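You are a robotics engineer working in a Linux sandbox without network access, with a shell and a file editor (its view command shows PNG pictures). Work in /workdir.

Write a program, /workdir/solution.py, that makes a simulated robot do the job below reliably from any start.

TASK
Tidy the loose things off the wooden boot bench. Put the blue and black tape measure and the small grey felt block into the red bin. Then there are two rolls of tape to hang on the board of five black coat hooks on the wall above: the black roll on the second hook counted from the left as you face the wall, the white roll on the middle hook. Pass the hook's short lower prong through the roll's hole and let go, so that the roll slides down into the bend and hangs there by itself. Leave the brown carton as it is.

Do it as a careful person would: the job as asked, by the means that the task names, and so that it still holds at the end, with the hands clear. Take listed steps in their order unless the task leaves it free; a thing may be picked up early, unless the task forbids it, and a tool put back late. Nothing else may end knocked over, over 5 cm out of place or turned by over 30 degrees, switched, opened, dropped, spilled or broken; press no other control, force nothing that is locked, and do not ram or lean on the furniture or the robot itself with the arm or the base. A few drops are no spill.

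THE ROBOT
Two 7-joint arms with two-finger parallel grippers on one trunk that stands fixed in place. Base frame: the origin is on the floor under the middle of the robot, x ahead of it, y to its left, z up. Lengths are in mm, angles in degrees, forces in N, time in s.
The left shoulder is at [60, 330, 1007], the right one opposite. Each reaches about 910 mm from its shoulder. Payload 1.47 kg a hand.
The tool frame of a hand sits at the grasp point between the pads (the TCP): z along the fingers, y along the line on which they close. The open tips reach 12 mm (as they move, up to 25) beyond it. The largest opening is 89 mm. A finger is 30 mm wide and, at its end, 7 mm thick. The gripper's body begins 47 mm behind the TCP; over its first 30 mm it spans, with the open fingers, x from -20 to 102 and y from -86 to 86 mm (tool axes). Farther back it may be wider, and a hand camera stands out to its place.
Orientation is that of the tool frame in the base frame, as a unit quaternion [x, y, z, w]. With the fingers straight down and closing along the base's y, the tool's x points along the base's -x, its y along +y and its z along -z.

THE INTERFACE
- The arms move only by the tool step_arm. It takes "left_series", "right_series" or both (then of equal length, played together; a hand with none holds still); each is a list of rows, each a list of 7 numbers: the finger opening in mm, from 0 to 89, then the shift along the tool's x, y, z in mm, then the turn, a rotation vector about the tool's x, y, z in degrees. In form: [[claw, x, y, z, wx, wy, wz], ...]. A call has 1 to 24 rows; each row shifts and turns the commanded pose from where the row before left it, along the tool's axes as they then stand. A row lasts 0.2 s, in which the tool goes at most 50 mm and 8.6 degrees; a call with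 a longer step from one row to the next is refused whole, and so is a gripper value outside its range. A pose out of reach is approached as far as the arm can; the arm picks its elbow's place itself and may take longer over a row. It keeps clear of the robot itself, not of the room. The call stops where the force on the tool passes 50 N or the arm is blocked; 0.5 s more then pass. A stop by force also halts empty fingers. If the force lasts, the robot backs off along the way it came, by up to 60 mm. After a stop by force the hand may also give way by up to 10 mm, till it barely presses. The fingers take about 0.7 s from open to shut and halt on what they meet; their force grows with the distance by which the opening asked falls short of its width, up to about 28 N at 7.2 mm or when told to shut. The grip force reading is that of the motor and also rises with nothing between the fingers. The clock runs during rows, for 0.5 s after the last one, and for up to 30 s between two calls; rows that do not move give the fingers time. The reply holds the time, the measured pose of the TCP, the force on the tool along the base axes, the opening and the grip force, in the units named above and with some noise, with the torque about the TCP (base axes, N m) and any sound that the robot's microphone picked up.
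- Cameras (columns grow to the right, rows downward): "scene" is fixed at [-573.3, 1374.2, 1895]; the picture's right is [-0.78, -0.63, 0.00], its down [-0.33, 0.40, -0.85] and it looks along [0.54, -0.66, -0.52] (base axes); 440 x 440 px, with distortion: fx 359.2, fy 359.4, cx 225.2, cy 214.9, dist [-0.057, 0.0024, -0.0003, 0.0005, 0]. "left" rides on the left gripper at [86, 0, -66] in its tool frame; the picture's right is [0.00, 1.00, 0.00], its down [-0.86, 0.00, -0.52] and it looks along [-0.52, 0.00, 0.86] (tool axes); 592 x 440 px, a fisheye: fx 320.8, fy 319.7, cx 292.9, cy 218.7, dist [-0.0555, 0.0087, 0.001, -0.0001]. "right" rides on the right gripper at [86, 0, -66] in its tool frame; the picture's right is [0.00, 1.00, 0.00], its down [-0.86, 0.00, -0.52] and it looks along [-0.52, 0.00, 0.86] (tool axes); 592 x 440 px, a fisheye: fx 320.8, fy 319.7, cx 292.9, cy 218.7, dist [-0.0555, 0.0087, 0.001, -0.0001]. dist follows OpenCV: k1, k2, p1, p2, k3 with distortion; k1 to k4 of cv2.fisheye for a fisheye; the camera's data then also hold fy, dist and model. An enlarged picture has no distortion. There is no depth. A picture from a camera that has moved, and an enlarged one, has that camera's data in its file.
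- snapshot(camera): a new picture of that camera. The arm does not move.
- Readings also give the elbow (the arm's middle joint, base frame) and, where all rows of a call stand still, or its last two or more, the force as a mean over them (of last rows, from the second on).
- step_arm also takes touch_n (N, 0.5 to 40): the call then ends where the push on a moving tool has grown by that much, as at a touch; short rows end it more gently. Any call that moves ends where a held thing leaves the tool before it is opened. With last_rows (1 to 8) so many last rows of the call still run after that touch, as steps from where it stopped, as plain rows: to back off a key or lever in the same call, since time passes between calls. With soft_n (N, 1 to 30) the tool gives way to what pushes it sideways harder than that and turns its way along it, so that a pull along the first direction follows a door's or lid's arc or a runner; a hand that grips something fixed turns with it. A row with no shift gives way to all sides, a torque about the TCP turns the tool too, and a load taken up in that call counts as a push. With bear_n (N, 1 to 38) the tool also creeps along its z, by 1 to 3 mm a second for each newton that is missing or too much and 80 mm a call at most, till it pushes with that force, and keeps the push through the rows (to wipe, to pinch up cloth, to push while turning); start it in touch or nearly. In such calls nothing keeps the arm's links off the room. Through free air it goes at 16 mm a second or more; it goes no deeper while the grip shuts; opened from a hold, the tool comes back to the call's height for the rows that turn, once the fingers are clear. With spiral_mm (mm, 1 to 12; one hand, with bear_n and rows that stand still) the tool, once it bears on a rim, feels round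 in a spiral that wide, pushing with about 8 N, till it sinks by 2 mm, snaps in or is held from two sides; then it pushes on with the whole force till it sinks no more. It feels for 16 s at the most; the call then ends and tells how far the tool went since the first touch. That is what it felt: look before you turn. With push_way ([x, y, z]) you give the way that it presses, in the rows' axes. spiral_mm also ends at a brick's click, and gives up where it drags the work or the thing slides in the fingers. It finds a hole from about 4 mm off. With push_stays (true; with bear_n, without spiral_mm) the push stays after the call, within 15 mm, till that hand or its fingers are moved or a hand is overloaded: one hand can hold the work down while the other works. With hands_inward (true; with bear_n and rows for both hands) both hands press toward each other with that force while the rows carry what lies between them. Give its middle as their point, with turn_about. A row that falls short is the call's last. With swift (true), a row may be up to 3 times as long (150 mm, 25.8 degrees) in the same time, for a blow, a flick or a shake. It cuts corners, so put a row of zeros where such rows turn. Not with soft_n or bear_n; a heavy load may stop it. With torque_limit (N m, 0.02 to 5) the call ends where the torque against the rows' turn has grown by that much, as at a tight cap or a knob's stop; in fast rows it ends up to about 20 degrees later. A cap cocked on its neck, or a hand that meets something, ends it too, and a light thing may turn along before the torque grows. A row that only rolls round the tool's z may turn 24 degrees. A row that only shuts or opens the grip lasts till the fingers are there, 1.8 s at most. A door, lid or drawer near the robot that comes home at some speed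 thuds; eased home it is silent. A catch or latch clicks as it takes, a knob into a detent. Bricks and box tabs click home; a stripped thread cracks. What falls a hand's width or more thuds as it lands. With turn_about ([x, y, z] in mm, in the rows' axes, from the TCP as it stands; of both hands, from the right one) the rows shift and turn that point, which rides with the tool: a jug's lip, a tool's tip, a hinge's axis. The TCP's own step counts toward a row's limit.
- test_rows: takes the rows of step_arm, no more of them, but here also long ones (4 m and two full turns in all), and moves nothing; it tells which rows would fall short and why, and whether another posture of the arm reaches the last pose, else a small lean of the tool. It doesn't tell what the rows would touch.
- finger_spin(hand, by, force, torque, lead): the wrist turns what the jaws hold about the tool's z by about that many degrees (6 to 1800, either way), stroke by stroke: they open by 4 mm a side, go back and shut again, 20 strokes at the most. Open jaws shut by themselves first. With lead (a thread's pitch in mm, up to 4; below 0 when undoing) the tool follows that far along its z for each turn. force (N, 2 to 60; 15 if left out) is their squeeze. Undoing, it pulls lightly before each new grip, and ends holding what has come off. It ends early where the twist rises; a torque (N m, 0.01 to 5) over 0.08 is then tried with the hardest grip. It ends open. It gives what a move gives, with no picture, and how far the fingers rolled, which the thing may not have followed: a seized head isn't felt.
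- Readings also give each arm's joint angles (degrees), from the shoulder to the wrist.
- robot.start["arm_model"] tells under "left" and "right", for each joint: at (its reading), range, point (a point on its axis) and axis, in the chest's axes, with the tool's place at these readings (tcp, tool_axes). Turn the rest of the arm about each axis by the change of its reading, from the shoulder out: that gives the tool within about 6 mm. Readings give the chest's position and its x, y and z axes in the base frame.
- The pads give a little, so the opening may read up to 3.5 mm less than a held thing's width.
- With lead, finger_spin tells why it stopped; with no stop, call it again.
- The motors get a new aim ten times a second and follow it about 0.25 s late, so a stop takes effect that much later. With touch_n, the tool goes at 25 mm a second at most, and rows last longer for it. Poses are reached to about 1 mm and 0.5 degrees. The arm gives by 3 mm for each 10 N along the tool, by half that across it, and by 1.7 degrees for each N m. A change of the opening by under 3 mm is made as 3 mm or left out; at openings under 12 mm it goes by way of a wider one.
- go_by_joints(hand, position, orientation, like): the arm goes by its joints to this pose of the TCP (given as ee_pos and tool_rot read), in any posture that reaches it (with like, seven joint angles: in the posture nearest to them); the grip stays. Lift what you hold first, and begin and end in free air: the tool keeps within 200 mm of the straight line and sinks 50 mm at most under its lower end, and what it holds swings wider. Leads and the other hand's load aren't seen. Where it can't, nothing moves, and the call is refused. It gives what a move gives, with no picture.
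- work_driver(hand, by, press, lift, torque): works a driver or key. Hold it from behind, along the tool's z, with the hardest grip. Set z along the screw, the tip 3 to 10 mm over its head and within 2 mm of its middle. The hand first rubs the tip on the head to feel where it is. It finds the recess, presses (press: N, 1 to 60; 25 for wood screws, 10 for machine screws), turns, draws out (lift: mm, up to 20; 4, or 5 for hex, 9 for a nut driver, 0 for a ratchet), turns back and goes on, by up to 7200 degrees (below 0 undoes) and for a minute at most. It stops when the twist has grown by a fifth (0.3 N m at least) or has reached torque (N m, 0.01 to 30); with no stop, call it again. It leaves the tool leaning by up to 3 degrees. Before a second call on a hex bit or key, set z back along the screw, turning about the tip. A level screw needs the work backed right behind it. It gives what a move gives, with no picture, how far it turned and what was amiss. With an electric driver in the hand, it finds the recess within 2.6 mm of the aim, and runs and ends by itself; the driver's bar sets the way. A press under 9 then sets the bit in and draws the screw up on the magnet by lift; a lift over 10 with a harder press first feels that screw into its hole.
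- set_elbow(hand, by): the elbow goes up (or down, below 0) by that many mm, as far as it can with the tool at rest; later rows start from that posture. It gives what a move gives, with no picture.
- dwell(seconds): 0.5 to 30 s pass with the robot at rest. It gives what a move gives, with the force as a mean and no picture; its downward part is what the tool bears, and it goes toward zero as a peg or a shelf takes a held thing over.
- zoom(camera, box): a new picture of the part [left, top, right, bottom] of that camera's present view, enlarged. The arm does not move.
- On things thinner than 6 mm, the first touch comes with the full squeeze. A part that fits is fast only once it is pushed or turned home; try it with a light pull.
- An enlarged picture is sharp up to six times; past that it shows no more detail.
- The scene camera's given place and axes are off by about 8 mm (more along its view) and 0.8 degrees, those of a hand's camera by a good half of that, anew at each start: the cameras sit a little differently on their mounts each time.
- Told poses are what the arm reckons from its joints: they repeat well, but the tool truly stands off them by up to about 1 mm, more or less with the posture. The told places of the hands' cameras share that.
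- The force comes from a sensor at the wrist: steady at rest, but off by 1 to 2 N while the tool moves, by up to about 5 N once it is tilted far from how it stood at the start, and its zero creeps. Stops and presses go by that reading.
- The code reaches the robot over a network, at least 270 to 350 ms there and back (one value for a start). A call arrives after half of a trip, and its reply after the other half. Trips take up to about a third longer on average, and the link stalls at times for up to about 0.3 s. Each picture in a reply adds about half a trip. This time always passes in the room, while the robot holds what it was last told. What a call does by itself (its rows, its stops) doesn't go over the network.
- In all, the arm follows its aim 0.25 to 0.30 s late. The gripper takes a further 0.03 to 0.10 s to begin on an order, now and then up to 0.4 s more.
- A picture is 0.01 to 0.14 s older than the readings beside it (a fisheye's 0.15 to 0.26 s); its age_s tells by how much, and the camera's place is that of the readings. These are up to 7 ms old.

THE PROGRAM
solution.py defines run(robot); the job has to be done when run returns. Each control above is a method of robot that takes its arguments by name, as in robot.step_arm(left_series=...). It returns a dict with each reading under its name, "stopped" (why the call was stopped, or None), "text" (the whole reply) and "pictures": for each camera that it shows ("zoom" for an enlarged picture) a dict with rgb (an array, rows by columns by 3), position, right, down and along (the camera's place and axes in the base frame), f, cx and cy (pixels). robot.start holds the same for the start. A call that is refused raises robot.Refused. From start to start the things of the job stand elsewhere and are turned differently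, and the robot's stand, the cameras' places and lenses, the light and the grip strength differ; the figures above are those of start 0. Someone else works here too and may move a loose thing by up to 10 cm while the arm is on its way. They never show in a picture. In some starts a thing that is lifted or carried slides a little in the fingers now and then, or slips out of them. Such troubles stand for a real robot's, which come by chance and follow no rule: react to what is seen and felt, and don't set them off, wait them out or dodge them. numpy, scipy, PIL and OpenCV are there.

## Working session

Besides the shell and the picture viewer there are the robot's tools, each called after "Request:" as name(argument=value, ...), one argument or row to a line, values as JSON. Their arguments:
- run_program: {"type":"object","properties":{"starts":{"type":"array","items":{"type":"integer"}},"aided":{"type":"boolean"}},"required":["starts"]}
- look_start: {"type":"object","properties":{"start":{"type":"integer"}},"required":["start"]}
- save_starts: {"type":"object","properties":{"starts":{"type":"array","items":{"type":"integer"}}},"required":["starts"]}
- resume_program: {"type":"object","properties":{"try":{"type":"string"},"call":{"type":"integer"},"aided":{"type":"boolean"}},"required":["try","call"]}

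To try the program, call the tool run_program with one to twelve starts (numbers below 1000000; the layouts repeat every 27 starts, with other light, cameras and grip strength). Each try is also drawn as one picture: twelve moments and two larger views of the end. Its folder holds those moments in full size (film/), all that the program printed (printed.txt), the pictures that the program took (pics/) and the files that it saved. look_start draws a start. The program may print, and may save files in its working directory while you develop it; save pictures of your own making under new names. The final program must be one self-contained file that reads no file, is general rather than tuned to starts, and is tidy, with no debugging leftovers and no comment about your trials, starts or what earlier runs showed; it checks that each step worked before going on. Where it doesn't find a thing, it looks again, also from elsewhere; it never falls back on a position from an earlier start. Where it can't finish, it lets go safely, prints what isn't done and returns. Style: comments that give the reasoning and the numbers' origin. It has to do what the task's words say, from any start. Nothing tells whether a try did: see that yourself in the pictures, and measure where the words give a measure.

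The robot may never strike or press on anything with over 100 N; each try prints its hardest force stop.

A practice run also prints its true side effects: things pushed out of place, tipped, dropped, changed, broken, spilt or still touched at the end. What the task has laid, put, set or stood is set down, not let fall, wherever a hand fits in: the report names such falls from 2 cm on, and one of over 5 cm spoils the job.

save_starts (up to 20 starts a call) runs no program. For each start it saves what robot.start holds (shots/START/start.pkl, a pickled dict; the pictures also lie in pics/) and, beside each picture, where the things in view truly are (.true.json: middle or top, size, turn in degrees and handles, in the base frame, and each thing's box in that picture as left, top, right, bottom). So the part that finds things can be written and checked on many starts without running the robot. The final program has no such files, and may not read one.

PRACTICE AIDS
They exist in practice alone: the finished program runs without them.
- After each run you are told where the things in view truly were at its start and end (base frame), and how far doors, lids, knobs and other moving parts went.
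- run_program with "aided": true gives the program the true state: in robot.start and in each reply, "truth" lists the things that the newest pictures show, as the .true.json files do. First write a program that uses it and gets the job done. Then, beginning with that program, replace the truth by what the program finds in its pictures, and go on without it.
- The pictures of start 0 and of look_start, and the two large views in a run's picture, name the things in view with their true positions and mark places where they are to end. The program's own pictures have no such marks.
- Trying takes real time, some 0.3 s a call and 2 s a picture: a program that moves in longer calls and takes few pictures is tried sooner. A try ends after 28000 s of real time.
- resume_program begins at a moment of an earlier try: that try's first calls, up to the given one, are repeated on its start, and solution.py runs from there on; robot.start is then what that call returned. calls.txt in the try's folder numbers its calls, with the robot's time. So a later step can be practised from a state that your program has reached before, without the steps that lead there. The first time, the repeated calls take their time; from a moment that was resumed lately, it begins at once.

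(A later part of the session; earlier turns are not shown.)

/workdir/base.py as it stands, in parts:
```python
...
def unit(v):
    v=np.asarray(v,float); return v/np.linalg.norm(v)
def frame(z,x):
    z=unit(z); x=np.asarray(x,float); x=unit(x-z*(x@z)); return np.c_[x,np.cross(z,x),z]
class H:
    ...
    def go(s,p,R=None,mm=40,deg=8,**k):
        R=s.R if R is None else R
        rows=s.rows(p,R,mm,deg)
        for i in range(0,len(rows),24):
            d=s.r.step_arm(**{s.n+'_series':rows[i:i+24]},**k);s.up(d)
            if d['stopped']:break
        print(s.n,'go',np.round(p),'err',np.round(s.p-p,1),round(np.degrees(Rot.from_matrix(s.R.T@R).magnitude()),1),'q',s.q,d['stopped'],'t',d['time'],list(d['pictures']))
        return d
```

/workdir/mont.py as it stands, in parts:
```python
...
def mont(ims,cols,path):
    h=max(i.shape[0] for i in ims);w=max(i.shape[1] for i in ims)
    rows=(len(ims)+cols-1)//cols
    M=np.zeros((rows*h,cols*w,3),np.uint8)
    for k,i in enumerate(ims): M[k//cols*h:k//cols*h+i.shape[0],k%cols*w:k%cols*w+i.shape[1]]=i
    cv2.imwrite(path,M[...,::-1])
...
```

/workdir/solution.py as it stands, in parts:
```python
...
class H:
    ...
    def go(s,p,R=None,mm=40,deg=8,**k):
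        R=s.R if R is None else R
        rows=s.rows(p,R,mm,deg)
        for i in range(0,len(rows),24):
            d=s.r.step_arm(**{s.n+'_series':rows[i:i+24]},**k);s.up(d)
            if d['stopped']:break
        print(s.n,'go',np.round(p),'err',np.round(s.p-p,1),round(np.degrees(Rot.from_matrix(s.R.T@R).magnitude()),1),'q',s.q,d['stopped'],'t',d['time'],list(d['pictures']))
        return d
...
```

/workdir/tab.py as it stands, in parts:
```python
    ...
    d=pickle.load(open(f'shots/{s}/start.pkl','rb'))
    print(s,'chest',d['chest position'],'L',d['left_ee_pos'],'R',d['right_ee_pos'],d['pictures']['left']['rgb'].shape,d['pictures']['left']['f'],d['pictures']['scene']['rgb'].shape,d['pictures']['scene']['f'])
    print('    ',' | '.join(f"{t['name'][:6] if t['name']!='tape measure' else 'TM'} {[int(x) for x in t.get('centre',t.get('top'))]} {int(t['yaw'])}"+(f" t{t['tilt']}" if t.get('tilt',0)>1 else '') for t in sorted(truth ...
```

View /workdir/view/a.png

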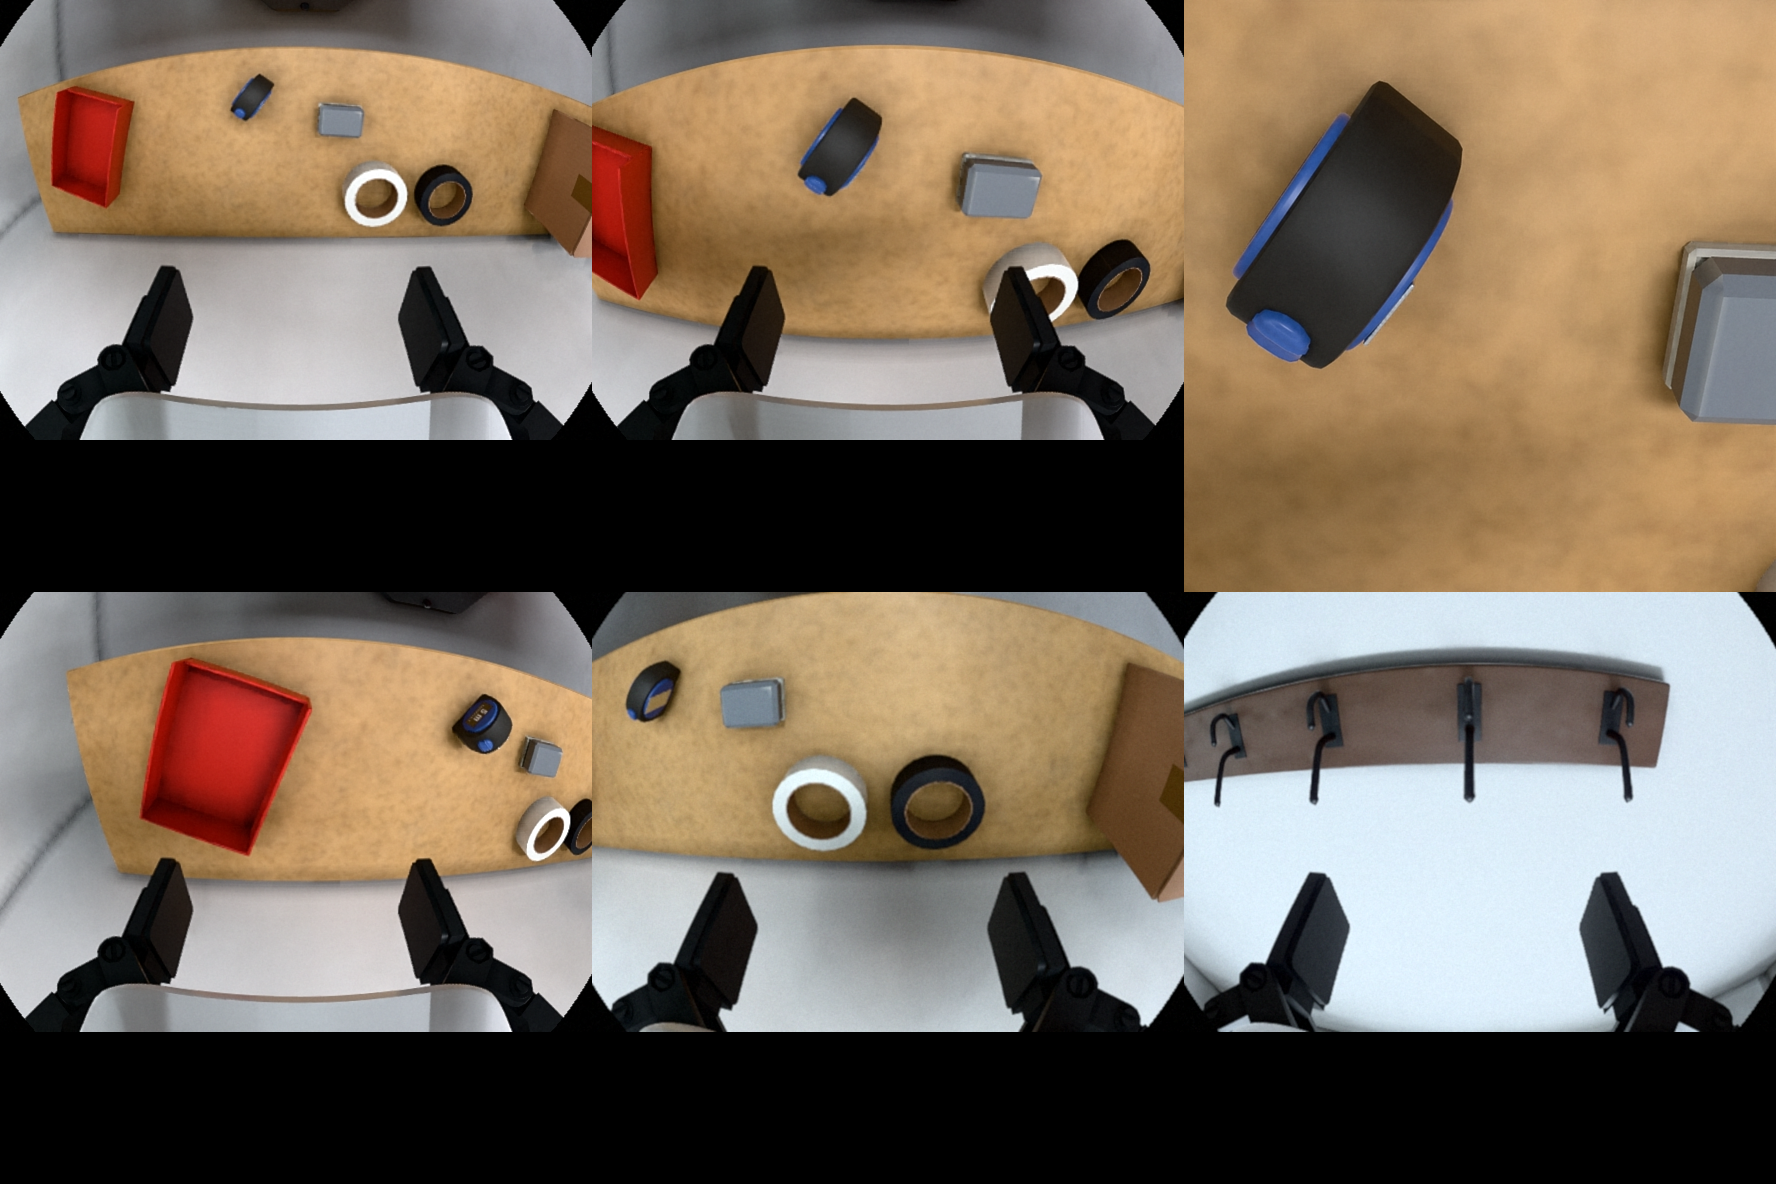

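View /workdir/view/b.png

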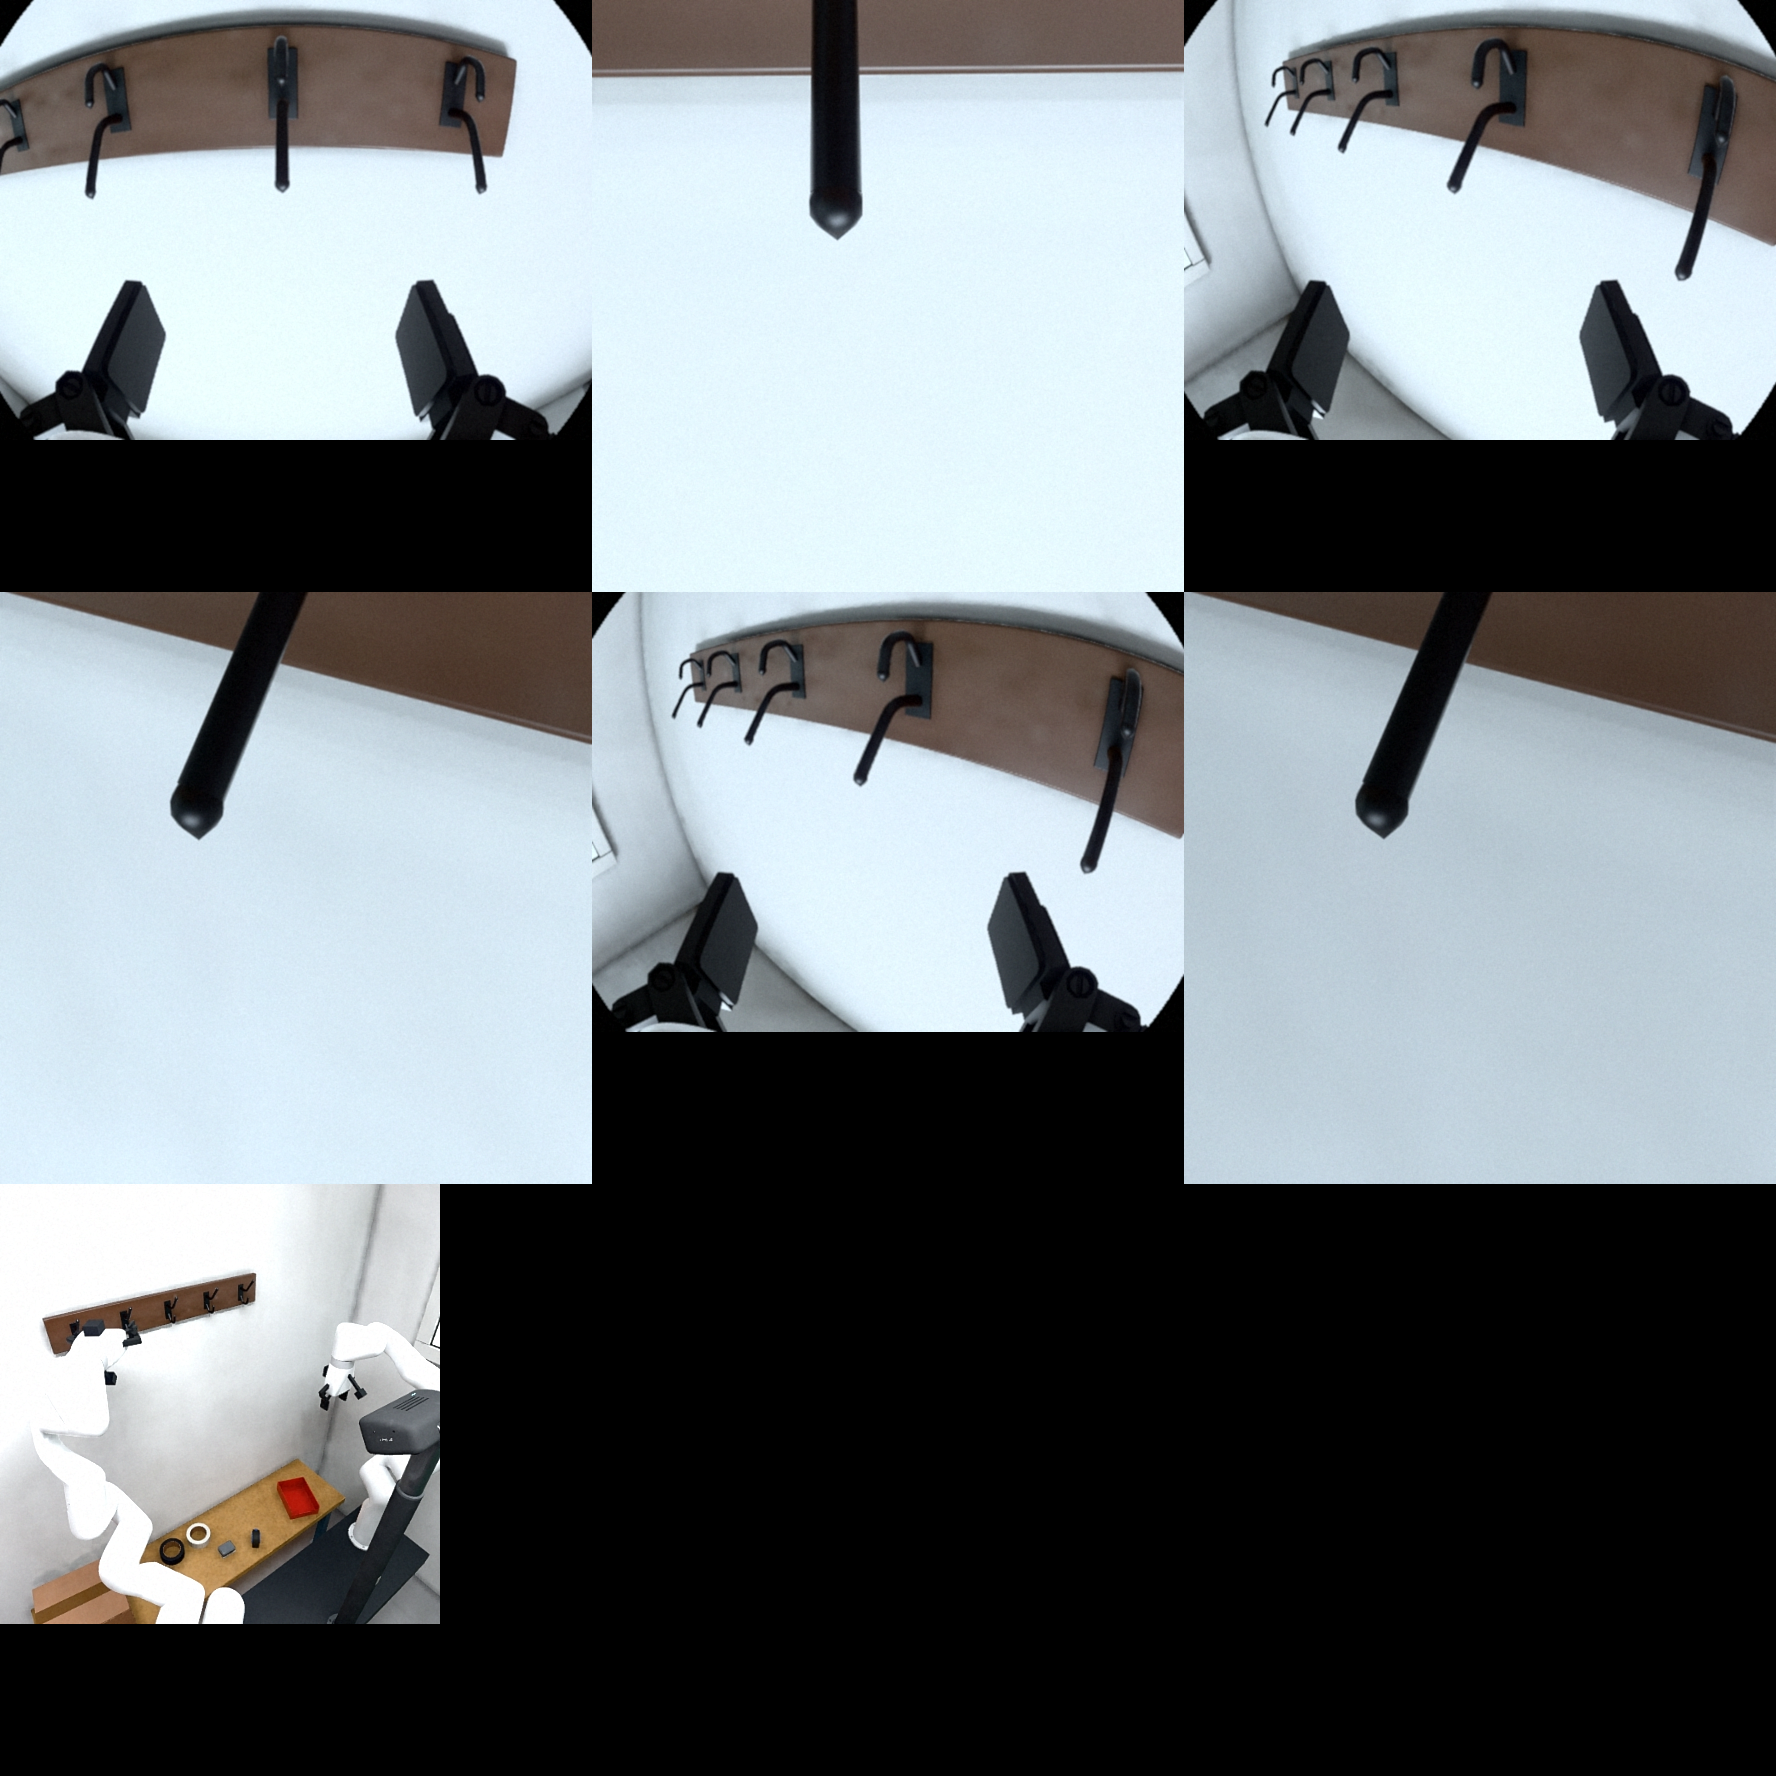

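```bash
cd /workdir; cat > cam.py <<'E'
import numpy as np,cv2,pickle
def project(p,X):
    X=np.asarray(X,float);d=X-p['position']
    x=d@p['right'];y=d@p['down'];z=d@p['along']
    fy=p.get('fy',p['f']);k=p.get('dist')
    if p.get('model')=='fisheye':
        r=np.hypot(x,y)+1e-9;t=np.arctan2(r,z);t2=t*t
        s=t*(1+t2*(k[0]+t2*(k[1]+t2*(k[2]+t2*k[3]))))/r;a,b=x*s,y*s
    else:
        a,b=x/z,y/z
        if k is not None:
            r2=a*a+b*b;g=1+r2*(k[0]+r2*(k[1]+r2*k[4]))
            a,b=a*g+2*k[2]*a*b+k[3]*(r2+2*a*a),b*g+k[2]*(r2+2*b*b)+2*k[3]*a*b
    return np.stack([p['cx']+p['f']*a,p['cy']+fy*b],-1)
def rect(p,o,u,v,w,h,s):
    a,b=np.meshgrid(np.arange(int(w/s))*s,np.arange(int(h/s))*s)
    X=np.array(o,float)+a[...,None]*np.array(u,float)+b[...,None]*np.array(v,float)
    uv=project(p,X).astype(np.float32)
    return cv2.remap(p['rgb'],uv[...,0],uv[...,1],cv2.INTER_CUBIC)
def grid(im,s,step,x0,y0,sx=1,sy=1):
    im=im.copy();o=im.copy()
    for i in np.arange(0,im.shape[1]*s,step):
        cv2.line(o,(int(i/s),0),(int(i/s),im.shape[0]),(0,255,0),1)
    for i in np.arange(0,im.shape[0]*s,step):
        cv2.line(o,(0,int(i/s)),(im.shape[1],int(i/s)),(0,255,0),1)
    im=cv2.addWeighted(im,0.7,o,0.3,0)
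    for i in np.arange(0,im.shape[1]*s,step): cv2.putText(im,str(int(x0+sx*i)),(int(i/s),12),0,0.4,(255,0,0),1)
    for i in np.arange(0,im.shape[0]*s,step): cv2.putText(im,str(int(y0+sy*i)),(0,int(i/s)),0,0.4,(255,0,0),1)
    return im
def pic(d): return list(d['pictures'].values())[0]
E
python3 -c "
from cam import *;from mont import mont
S=pickle.load(open('runs/004_start1/S.pkl','rb'))
ims=[]
for k,y in [('h',100),('h',-40),('f',100),('f',380),('e',-40),('h',240)]:
    im=rect(pic(S[k]),[600,y,1660],[1,0,0],[0,0,-1],140,160,0.25)
    im=(255*(im/255)**0.6).astype(np.uint8)
    ims.append(grid(im,0.25,10,600,1660,1,-1))
mont(ims,3,'view/a.png')
ims=[grid(rect(pic(S['e']),[700,520,1680],[0,-1,0],[0,0,-1],760,200,0.5),0.5,20,520,1680,-1,-1),grid(rect(pic(S['h']),[700,520,1680],[0,-1,0],[0,0,-1],760,200,0.5),0.5,20,520,1680,-1,-1),
grid(rect(pic(S['d']),[730,340,500],[0,-1,0],[-1,0,0],380,220,0.25),0.25,10,340,730,-1,-1)]
mont(ims[:2],1,'view/b.png');mont(ims[2:],1,'view/c.png')
"
```

```text
(no output)
```

View /workdir/view/a.png

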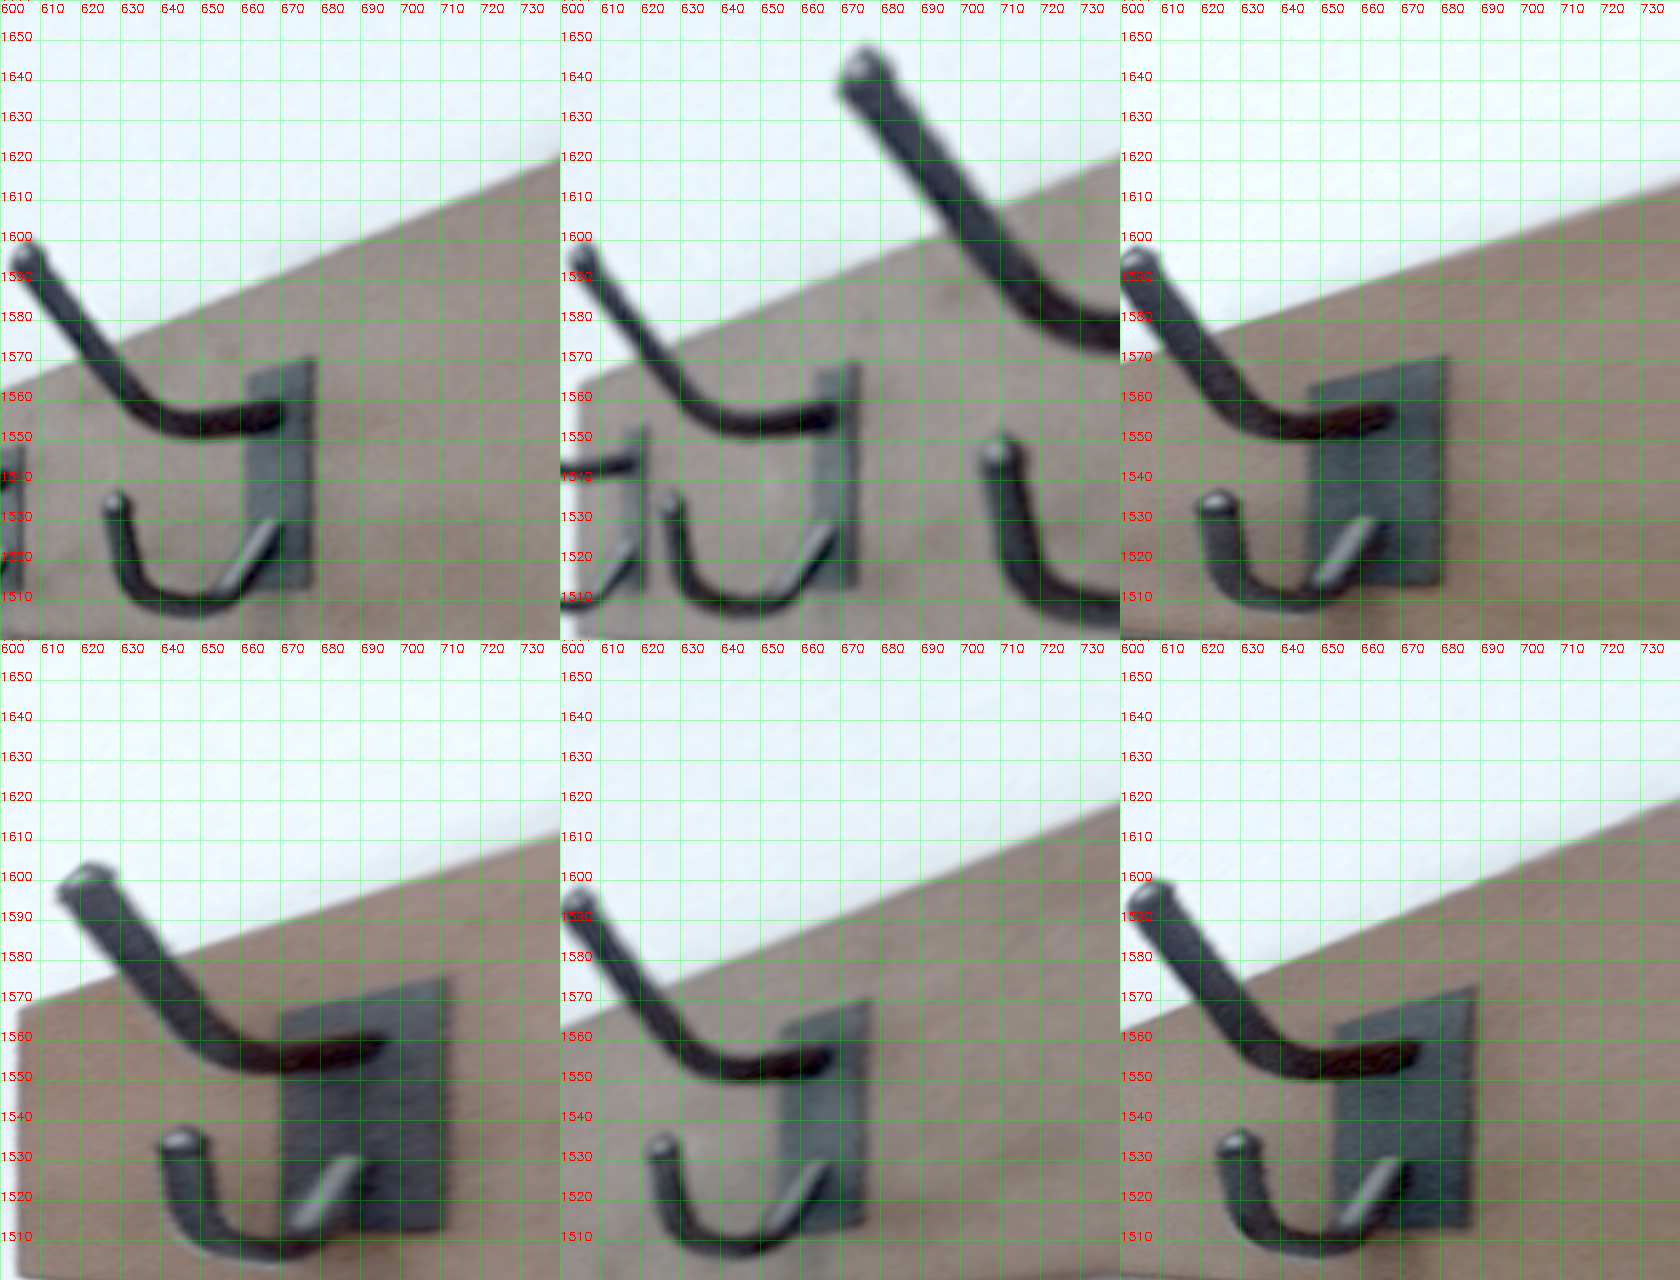

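View /workdir/view/b.png

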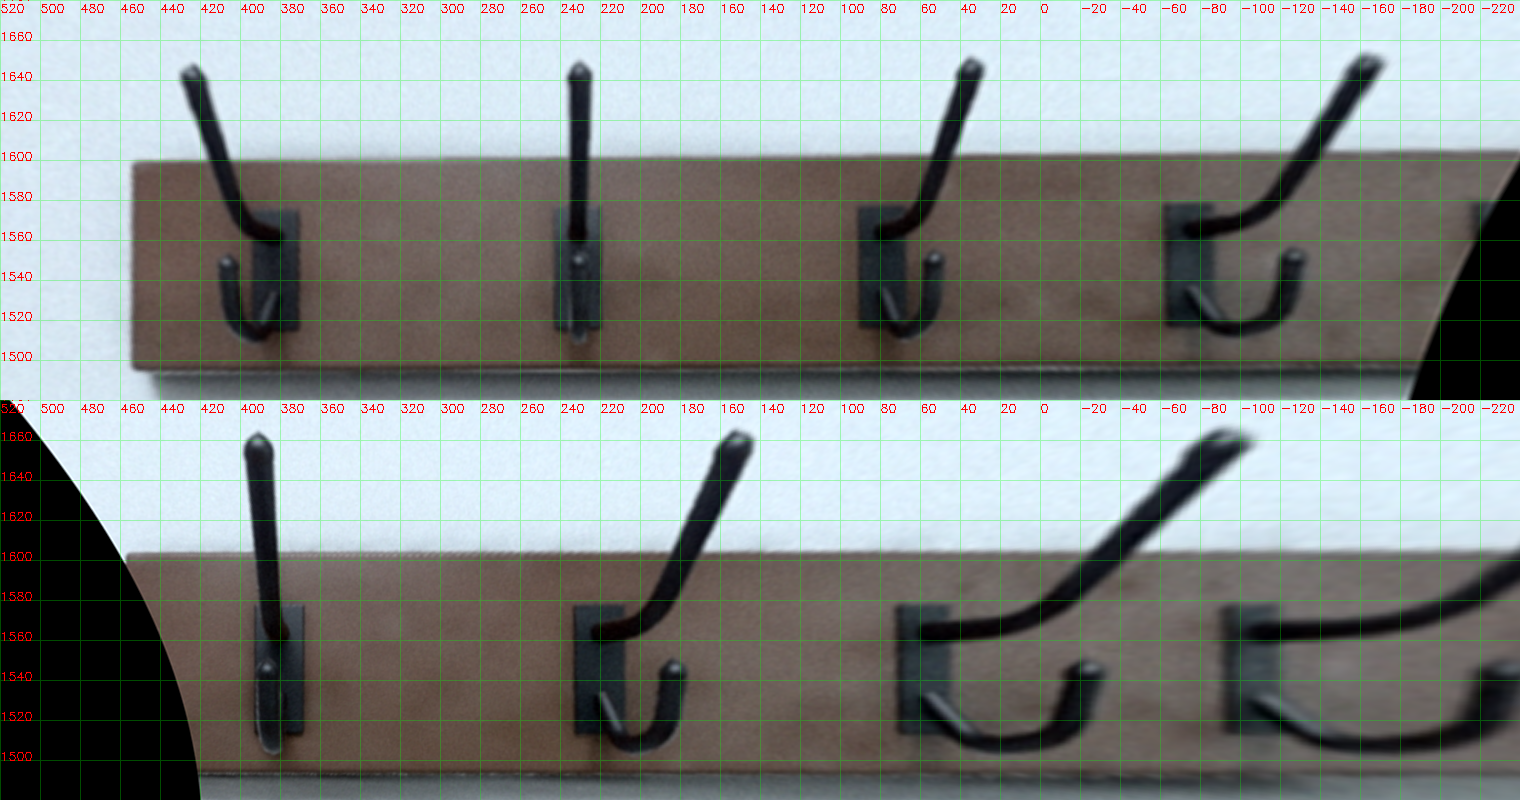

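View /workdir/view/c.png

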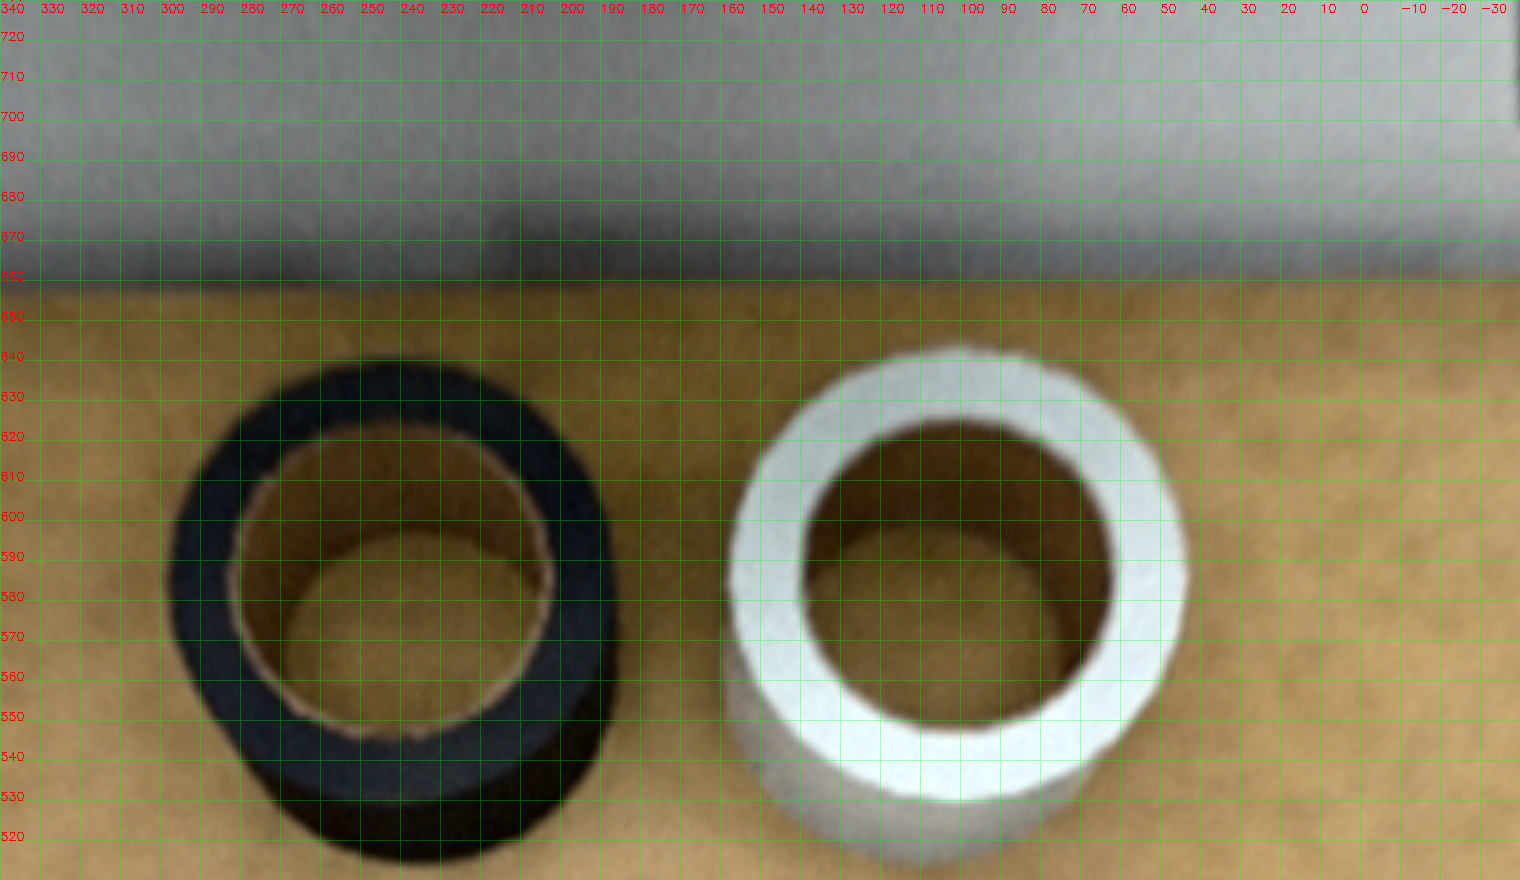

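```bash
cd /workdir; cat > kin.py <<'E'
import numpy as np
def dot(a,b): return (a*b).sum(-1)
def units(v): return v/(np.linalg.norm(v,axis=-1,keepdims=True)+1e-12)
def turn(axis,deg):
    x,y,z=axis;K=np.array([[0,-z,y],[z,0,-x],[-y,x,0]],float)
    a=np.radians(np.asarray(deg,float))[...,None,None]
    return np.eye(3)+np.sin(a)*K+(1-np.cos(a))*(K@K)
def apply(R,v): return (R@np.asarray(v)[...,None])[...,0]
def angle_about(axis,a,b):
    return np.degrees(np.arctan2(dot(axis,np.cross(a,b)),dot(a,b)-dot(axis,a)*dot(axis,b)))
def triad(a,b):
    a=units(a);c=units(np.cross(a,b));return np.stack([a,np.cross(c,a),c],-1)
def two_cones(a,ca,b,cb):
    """unit vectors v with v.a=ca, v.b=cb"""
    ab=dot(a,b);den=1-ab*ab+1e-12
    v=((ca-cb*ab)/den)[...,None]*a+((cb-ca*ab)/den)[...,None]*b
    with np.errstate(invalid='ignore'):
        h=np.sqrt((1-dot(v,v))/den)[...,None]*np.cross(a,b)
    return np.stack([v+h,v-h])
class Chain:
    def __init__(s,start,name):
        m=start['arm_model'][name];C=np.array(start['chest axes'],float);o=np.array(start['chest position'],float)
        s.at=np.array(m['at']);s.lo,s.hi=np.array(m['range']).T
        s.pt=np.array(m['point'])@C+o;s.ax=units(np.array(m['axis'])@C)
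        s.p0=np.array(m['tcp'])@C+o
        u,_,vt=np.linalg.svd((np.array(m['tool_axes'])@C).T);s.R0=u@vt
    def links(s,q):
        q=np.asarray(q,float);R=np.broadcast_to(np.eye(3),q.shape[:-1]+(3,3));t=np.zeros(q.shape[:-1]+(3,));out=[]
        for j in range(7):
            J=turn(s.ax[j],q[...,j]-s.at[j]);t=t+apply(R,s.pt[j]-J@s.pt[j]);R=R@J;out.append((R,t))
        return out
    def pose(s,q):
        R,t=s.links(q)[-1];return R@s.p0+t,R@s.R0
    def solve(s,p,R,step=3.0):
        q7=np.arange(s.lo[6]+2,s.hi[6]-2,step);ax=s.ax;S=s.pt[1]
        G=R@s.R0.T;J7=turn(ax[6],s.at[6]-q7);G6=G@J7
        W=p+apply(G,s.pt[6]+J7@(s.pt[4]-s.pt[6])-s.p0)-S
        up,fore=S-s.pt[3],s.pt[4]-s.pt[3]
        up,fore=up-ax[3]*(up@ax[3]),fore-ax[3]*(fore@ax[3])
        bend0=angle_about(ax[3],up,fore)
        with np.errstate(invalid='ignore'):
            bend=np.degrees(np.arccos((up@up+fore@fore-dot(W,W))/(2*np.linalg.norm(up)*np.linalg.norm(fore))))
        d4=np.sign(bend0)*bend-bend0;J4=turn(ax[3],d4)
        W4=s.pt[3]+J4@(s.pt[4]-s.pt[3])-S;a4=J4@ax[4];a6=G6@ax[5]
        a5=two_cones(units(W),dot(units(W4),a4),a6,np.zeros(len(q7)))
        R3=triad(np.broadcast_to(W,a5.shape),a5)@np.swapaxes(triad(W4,a4),-1,-2)
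        rest=np.swapaxes(R3@J4,-1,-2)@G6
        d5=angle_about(ax[4],ax[5],rest@ax[5])
        d6=angle_about(ax[5],ax[4],turn(ax[4],-d5)@rest@ax[4])
        a3=R3@ax[2]
        mid=two_cones(ax[0],a3@ax[0],ax[1],np.full(a3.shape[:-1],ax[1]@ax[2]))
        d2=angle_about(ax[1],ax[2],mid);d1=angle_about(ax[0],mid,a3)
        d3=angle_about(ax[2],ax[1],turn(ax[1],-d2)@turn(ax[0],-d1)@R3@ax[1])
        q=np.stack(np.broadcast_arrays(d1,d2,d3,d4,d5,d6,q7-s.at[6]),-1).reshape(-1,7)+s.at
        middle=(s.lo+s.hi)/2;q=(q-middle+180)%360-180+middle
        return q[((q>s.lo)&(q<s.hi)).all(1)]
E
python3 -c "
from kin import *;import pickle,time
from scipy.spatial.transform import Rotation as Rot
st=pickle.load(open('shots/1/start.pkl','rb'));S=pickle.load(open('runs/004_start1/S.pkl','rb'))
np.set_printoptions(precision=1,suppress=True,linewidth=200)
for n in ['left','right']:
  c=Chain(st,n)
  L=c.links(np.zeros(7));print([ (np.round(R@c.pt[j]+t),np.round(R@c.ax[j],2).tolist()) for j,(R,t) in enumerate(L)],c.pose(np.zeros(7)))
  for k in 'abcdefg':
    d=S[k];q=np.array(d[n+'_joint angles']);p,R=c.pose(q);Rm=Rot.from_quat(d[n+'_tool_rot']).as_matrix()
    t=time.time();Q=c.solve(p,R);t=time.time()-t;P,RR=c.pose(Q)
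    print(n,k,p-d[n+'_ee_pos'],round(np.degrees(Rot.from_matrix(R.T@Rm).magnitude()),2),len(Q),np.abs(P-p).max().round(2),np.abs(RR-R).max().round(4),np.abs(Q-q).max(1).min().round(1),round(t*1e3,1))
"
```

```text
[(array([  60.,  330., 1007.]), [0.0, 0.0, -1.0]), (array([  60.,  330., 1007.]), [0.0, 1.0, 0.0]), (array([  60.,  330., 1300.]), [-0.0, 0.0, -1.0]), (array([ 113.,  330., 1300.]), [0.0, 1.0, 0.0]), (array([  35.,  330., 1643.]), [-0.0, 0.0, -1.0]), (array([  35.,  330., 1643.]), [0.0, 1.0, 0.0]), (array([ -41.,  330., 1740.]), [-0.0, 0.0, -1.0])] (array([ -40.9,  330.2, 1889.4]), array([[-1., -0.,  0.],
       [ 0., -1., -0.],
       [ 0., -0.,  1.]]))Traceback (most recent call last):
  File "<string>", line 10, in <module>
    d=S[k];q=np.array(d[n+'_joint angles']);p,R=c.pose(q);Rm=Rot.from_quat(d[n+'_tool_rot']).as_matrix()
                      ~^^^^^^^^^^^^^^^^^^^
KeyError: 'left_joint angles'
```

```bash
cd /workdir; python3 -c "
from kin import *;import pickle,time
from base import frame
from scipy.spatial.transform import Rotation as Rot
st=pickle.load(open('shots/1/start.pkl','rb'));S=pickle.load(open('runs/004_start1/S.pkl','rb'))
print(S['a'].keys(),S['a']['text'])
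np.set_printoptions(precision=1,suppress=True,linewidth=200)
for n,q,pp in [('right',[50.2,38.6,-11.,126.4,24.,16.9,-161.5],[431.2,-58.1,649.7]),('right',[-122.1,39.5,152.3,99.5,-19.1,115.3,-152.5],[327.2,-329.6,1228.8]),('left',[127.4,-59.7,-105.1,127.8,-72.5,60.7,-113.5],[479.4,180,749.8]),('left',[101.,-35.9,-31.9,78.4,-91.9,66.4,-135.5],[500.3,239.3,1600.3])]:
    c=Chain(st,n);q=np.array(q)
    p,R=c.pose(q)
    t=time.time();Q=c.solve(p,R);t=time.time()-t;P,RR=c.pose(Q)
    print(n,p-pp,len(Q),np.abs(P-p).max().round(2),np.abs(RR-R).max().round(4),np.abs(Q-q).max(1).min().round(1),round(t*1e3,1))
"
```

```text
dict_keys(['stopped', 'text', 'taken', 'truth', 'pictures']) taken
right [ 0.4 -0.2  0.3] 132 0.12 0.0 0.7 1.6
right [-0.2 -0.  -0.1] 177 0.12 0.0 0.8 1.2
left [ 0.3 -0.   0. ] 125 0.02 0.0 2.0 1.1
left [-0.1  0.4  0.2] 69 0.02 0.0 16.3 1.1
```

```bash
cd /workdir; cat >> base.py <<'E'
CAM=np.array([86,0,-66.]);CA=np.array([-0.515,0,0.857]);CD=np.array([-0.857,0,-0.515])
def campose(c,target,down):
    a=unit(np.asarray(target,float)-c);d=np.asarray(down,float);d=unit(d-a*(a@d))
    R=np.c_[np.cross(d,a),d,a]@np.c_[[0,1,0],CD,CA].T
    R=Rot.from_matrix(R).as_matrix()
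    return np.asarray(c,float)-R@CAM,R
def jgo(h,p,R,xmax=600):
    c=Chain(h.r.start,h.n);Q=c.solve(np.asarray(p,float),R,1.0)
    if not len(Q): print('no IK',p);return None
    L=c.links(Q);el=L[2][0]@c.pt[3]+L[2][1];wr=L[4][0]@c.pt[4]+L[4][1]
    m=np.minimum(Q-c.lo,c.hi-Q).min(1)
    cost=np.linalg.norm(Q-h.q,axis=1)+5*np.maximum(0,20-m)+np.maximum(0,np.maximum(el[:,0],wr[:,0])-xmax)*10
    q=Q[cost.argmin()];q0=h.q;t0=h.d['time']
    try: d=h.r.go_by_joints(hand=h.n,position=[float(x) for x in p],orientation=Rot.from_matrix(R).as_quat().tolist(),like=q.tolist())
    except h.r.Refused as e:
        print('refused',p,q.round(),e);return None
    h.up(d);print(h.n,'jgo',np.round(p),'err',np.round(h.p-p,1),'want',q.round(),'got',h.q.round(),'dq',np.abs(q-q0).max().round(),'dt',round(d['time']-t0,1),d['stopped'],d['text'][:150].split('time:')[0])
    return d
E
cat kin.py cam.py base.py > solution.py; cat >> solution.py <<'E'
def run(robot):
    L=H(robot,'left');R=H(robot,'right')
    S={}
    def zoomat(n,h,X,half):
        p=pic(robot.snapshot(camera=h.n));S[n+'_full']=dict(p)
        u,v=project(p,X)
        z=pic(robot.zoom(camera=h.n,box=[int(max(0,u-half)),int(max(0,v-half)),int(min(592,u+half)),int(min(440,v+half))]));S[n]=dict(z,Rp=R.p,RR=R.R,Lp=L.p,LR=L.R)
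    G=np.array([380,-300,1150.])
    jgo(L,*campose([380,200,1230],G+[0,0,80],[0,0,-1]))
    for i,x in enumerate([[-1,0,0],[0,1,0],[1,0.05,0]]):
        jgo(R,G,frame([0,0,-1],x))
        zoomat(f'g{i}',L,G+[0,0,120],110)
        if i==1:
            for w in (55,20):
                R.g=w;R.up(robot.step_arm(right_series=[[w,0,0,0,0,0,0]]));zoomat(f'w{w}',L,G+[0,0,50],80)
    jgo(R,[250,-400,1229],frame([0,0,-1],[-1,0,0]))
    jgo(L,[400,330,1500],frame([1,0,0],[0,0,-1]))
    T=np.array([645,380,1550.])
    for i,c in enumerate([[450,380,1500],[480,500,1500],[560,560,1530],[570,570,1560]]):
        if jgo(L,*campose(c,T if i<2 else T+[60,40,0],[0,0,1] if i<2 else [-1,0,0.3] ) ):
            zoomat(f'h{i}',L,T,100)
    pickle.dump(S,open('S.pkl','wb'))
E
python3 - <<'E'
import sys;sys.path.insert(0,'/workdir')
from base import *
T=np.array([645,380,1550.])
for i,c in enumerate([[450,380,1500],[480,500,1500],[560,560,1530],[570,570,1560]]):
    p,R=campose(c,T if i<2 else T+[60,40,0],[0,0,1] if i<2 else [-1,0,0.3]);print(p.round(),R.round(2).T.tolist(), (p-250*R[:,2]).round())
E
```

```text
[ 538.  380. 1564.] [[-0.29, -0.0, -0.96], [-0.0, 1.0, -0.0], [0.96, 0.0, -0.29]] [ 298.  380. 1635.]
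[ 552.  448. 1563.] [[-0.24, 0.17, -0.96], [0.59, 0.81, -0.0], [0.77, -0.56, -0.3]] [ 358.  588. 1637.]
[ 607.  466. 1559.] [[0.19, 0.87, -0.45], [0.26, 0.4, 0.88], [0.95, -0.28, -0.16]] [ 370.  537. 1598.]
[ 610.  470. 1568.] [[0.25, 0.93, -0.26], [0.28, 0.19, 0.94], [0.93, -0.31, -0.22]] [ 378.  546. 1622.]
```

```bash
cd /workdir; python3 - <<'E'
s=open('solution.py').read()
i=s.index("    T=np.array([645,380,1550.])")
s=s[:i]+'''    T=np.array([645,380,1550.])
    for i,c in enumerate([[450,380,1500],[480,500,1500]]):
        if jgo(L,*campose(c,T,[0,0,1])): zoomat(f'h{i}',L,T,100)
    jgo(L,[400,330,1500],frame([1,0,0],[0,0,-1]))
    jgo(L,[300,450,1300],frame([0,0,-1],[-1,0,0]))
    jgo(R,[380,-300,1500],frame([1,0,0],[0,0,-1]))
    T=np.array([645,-180,1550.])
    for i,(c,yaw) in enumerate([([500,-320,1540],45),([570,-360,1540],60),([590,-350,1530],65)]):
        a=np.radians(yaw);Rr=frame([np.cos(a),np.sin(a),0.2],[np.sin(a),-np.cos(a),0])
        if jgo(R,np.array(c)-Rr@CAM,Rr): zoomat(f'k{i}',R,T,100)
    pickle.dump(S,open('S.pkl','wb'))
'''
open('solution.py','w').write(s)
E
```

```text
(no output)
```

Request:
run_program(
  starts=[1],
  aided=true,
)

```text
start 1: the program crashed; ended at 2 s after 4 calls; force stops 0; side effects: none; picture: runs/005_start1/film.png
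truly, at the start (base frame, mm): tape measure middle [421.0, -97.0, 493.0], turned -38.0 degrees; parts bin middle [477.0, -421.0, 490.0], turned -112.0 degrees; felt block middle [459.0, 41.0, 477.0], turned 88.0 degrees; tape roll middle [590.0, 250.0, 480.0], turned -90.0 degrees; second coat hooks hook top [645.0, 240.0, 1568.0], turned -90.0 degrees; tape roll middle [590.0, 110.0, 480.0], turned -90.0 degrees; third coat hooks hook top [645.0, 100.0, 1568.0], turned -90.0 degrees
truly, at the end (base frame, mm): tape measure middle [421.0, -97.0, 493.0], turned -38.0 degrees; parts bin middle [477.0, -421.0, 490.0], turned -112.0 degrees; felt block middle [459.0, 41.0, 477.0], turned 88.0 degrees; tape roll middle [590.0, 250.0, 480.0], turned -90.0 degrees; second coat hooks hook top [645.0, 240.0, 1568.0], turned -90.0 degrees; tape roll middle [590.0, 110.0, 480.0], turned -90.0 degrees; third coat hooks hook top [645.0, 100.0, 1568.0], turned -90.0 degrees
refused [ 380.           99.1315571  1190.28152536] [  74.  -43.  -66.  151.   94.   76. -139.] it found no way there; nothing moved
right jgo [ 380. -300. 1150.] err [ 0.4  0.2 -0.1] want [  63.  -38.  -35.  112.  -21.  100. -150.] got [  62.  -38.  -35.  112.  -21.  100. -151.] dq 16.0 dt 1.6 None 
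Traceback (most recent call last):
  File "solution.py", line 142, in run
    zoomat(f'g{i}',L,G+[0,0,120],110)
    ~~~~~~^^^^^^^^^^^^^^^^^^^^^^^^^^^
  File "solution.py", line 137, in zoomat
    z=pic(robot.zoom(camera=h.n,box=[int(max(0,u-half)),int(max(0,v-half)),int(min(592,u+half)),int(min(440,v+half))]));S[n]=dict(z,Rp=R.p,RR=R.R,Lp=L.p,LR=L.R)
          ~~~~~~~~~~^^^^^^^^^^^^^^^^^^^^^^^^^^^^^^^^^^^^^^^^^^^^^^^^^^^^^^^^^^^^^^^^^^^^^^^^^^^^^^^^^^^^^^^^^^^^^^^^^^
Refused: -15 is not a number from 0 to 592
```

```bash
cd /workdir; python3 - <<'E'
s=open('solution.py').read()
s=s.replace("    jgo(L,*campose([380,200,1230],G+[0,0,80],[0,0,-1]))","""    P=campose([430,150,1260],G+[0,0,80],[0,0,1])
    if not jgo(L,*P): L.go(*P)""").replace("G=np.array([380,-300,1150.])","G=np.array([430,-330,1180.])")
s=s.replace("    jgo(R,[250,-400,1229],frame([0,0,-1],[-1,0,0]))","    R.g=89;R.up(robot.step_arm(right_series=[[89,0,0,0,0,0,0]]));jgo(R,[300,-400,1229],frame([0,0,-1],[-1,0,0]))")
open('solution.py','w').write(s)
E
```

```text
(no output)
```

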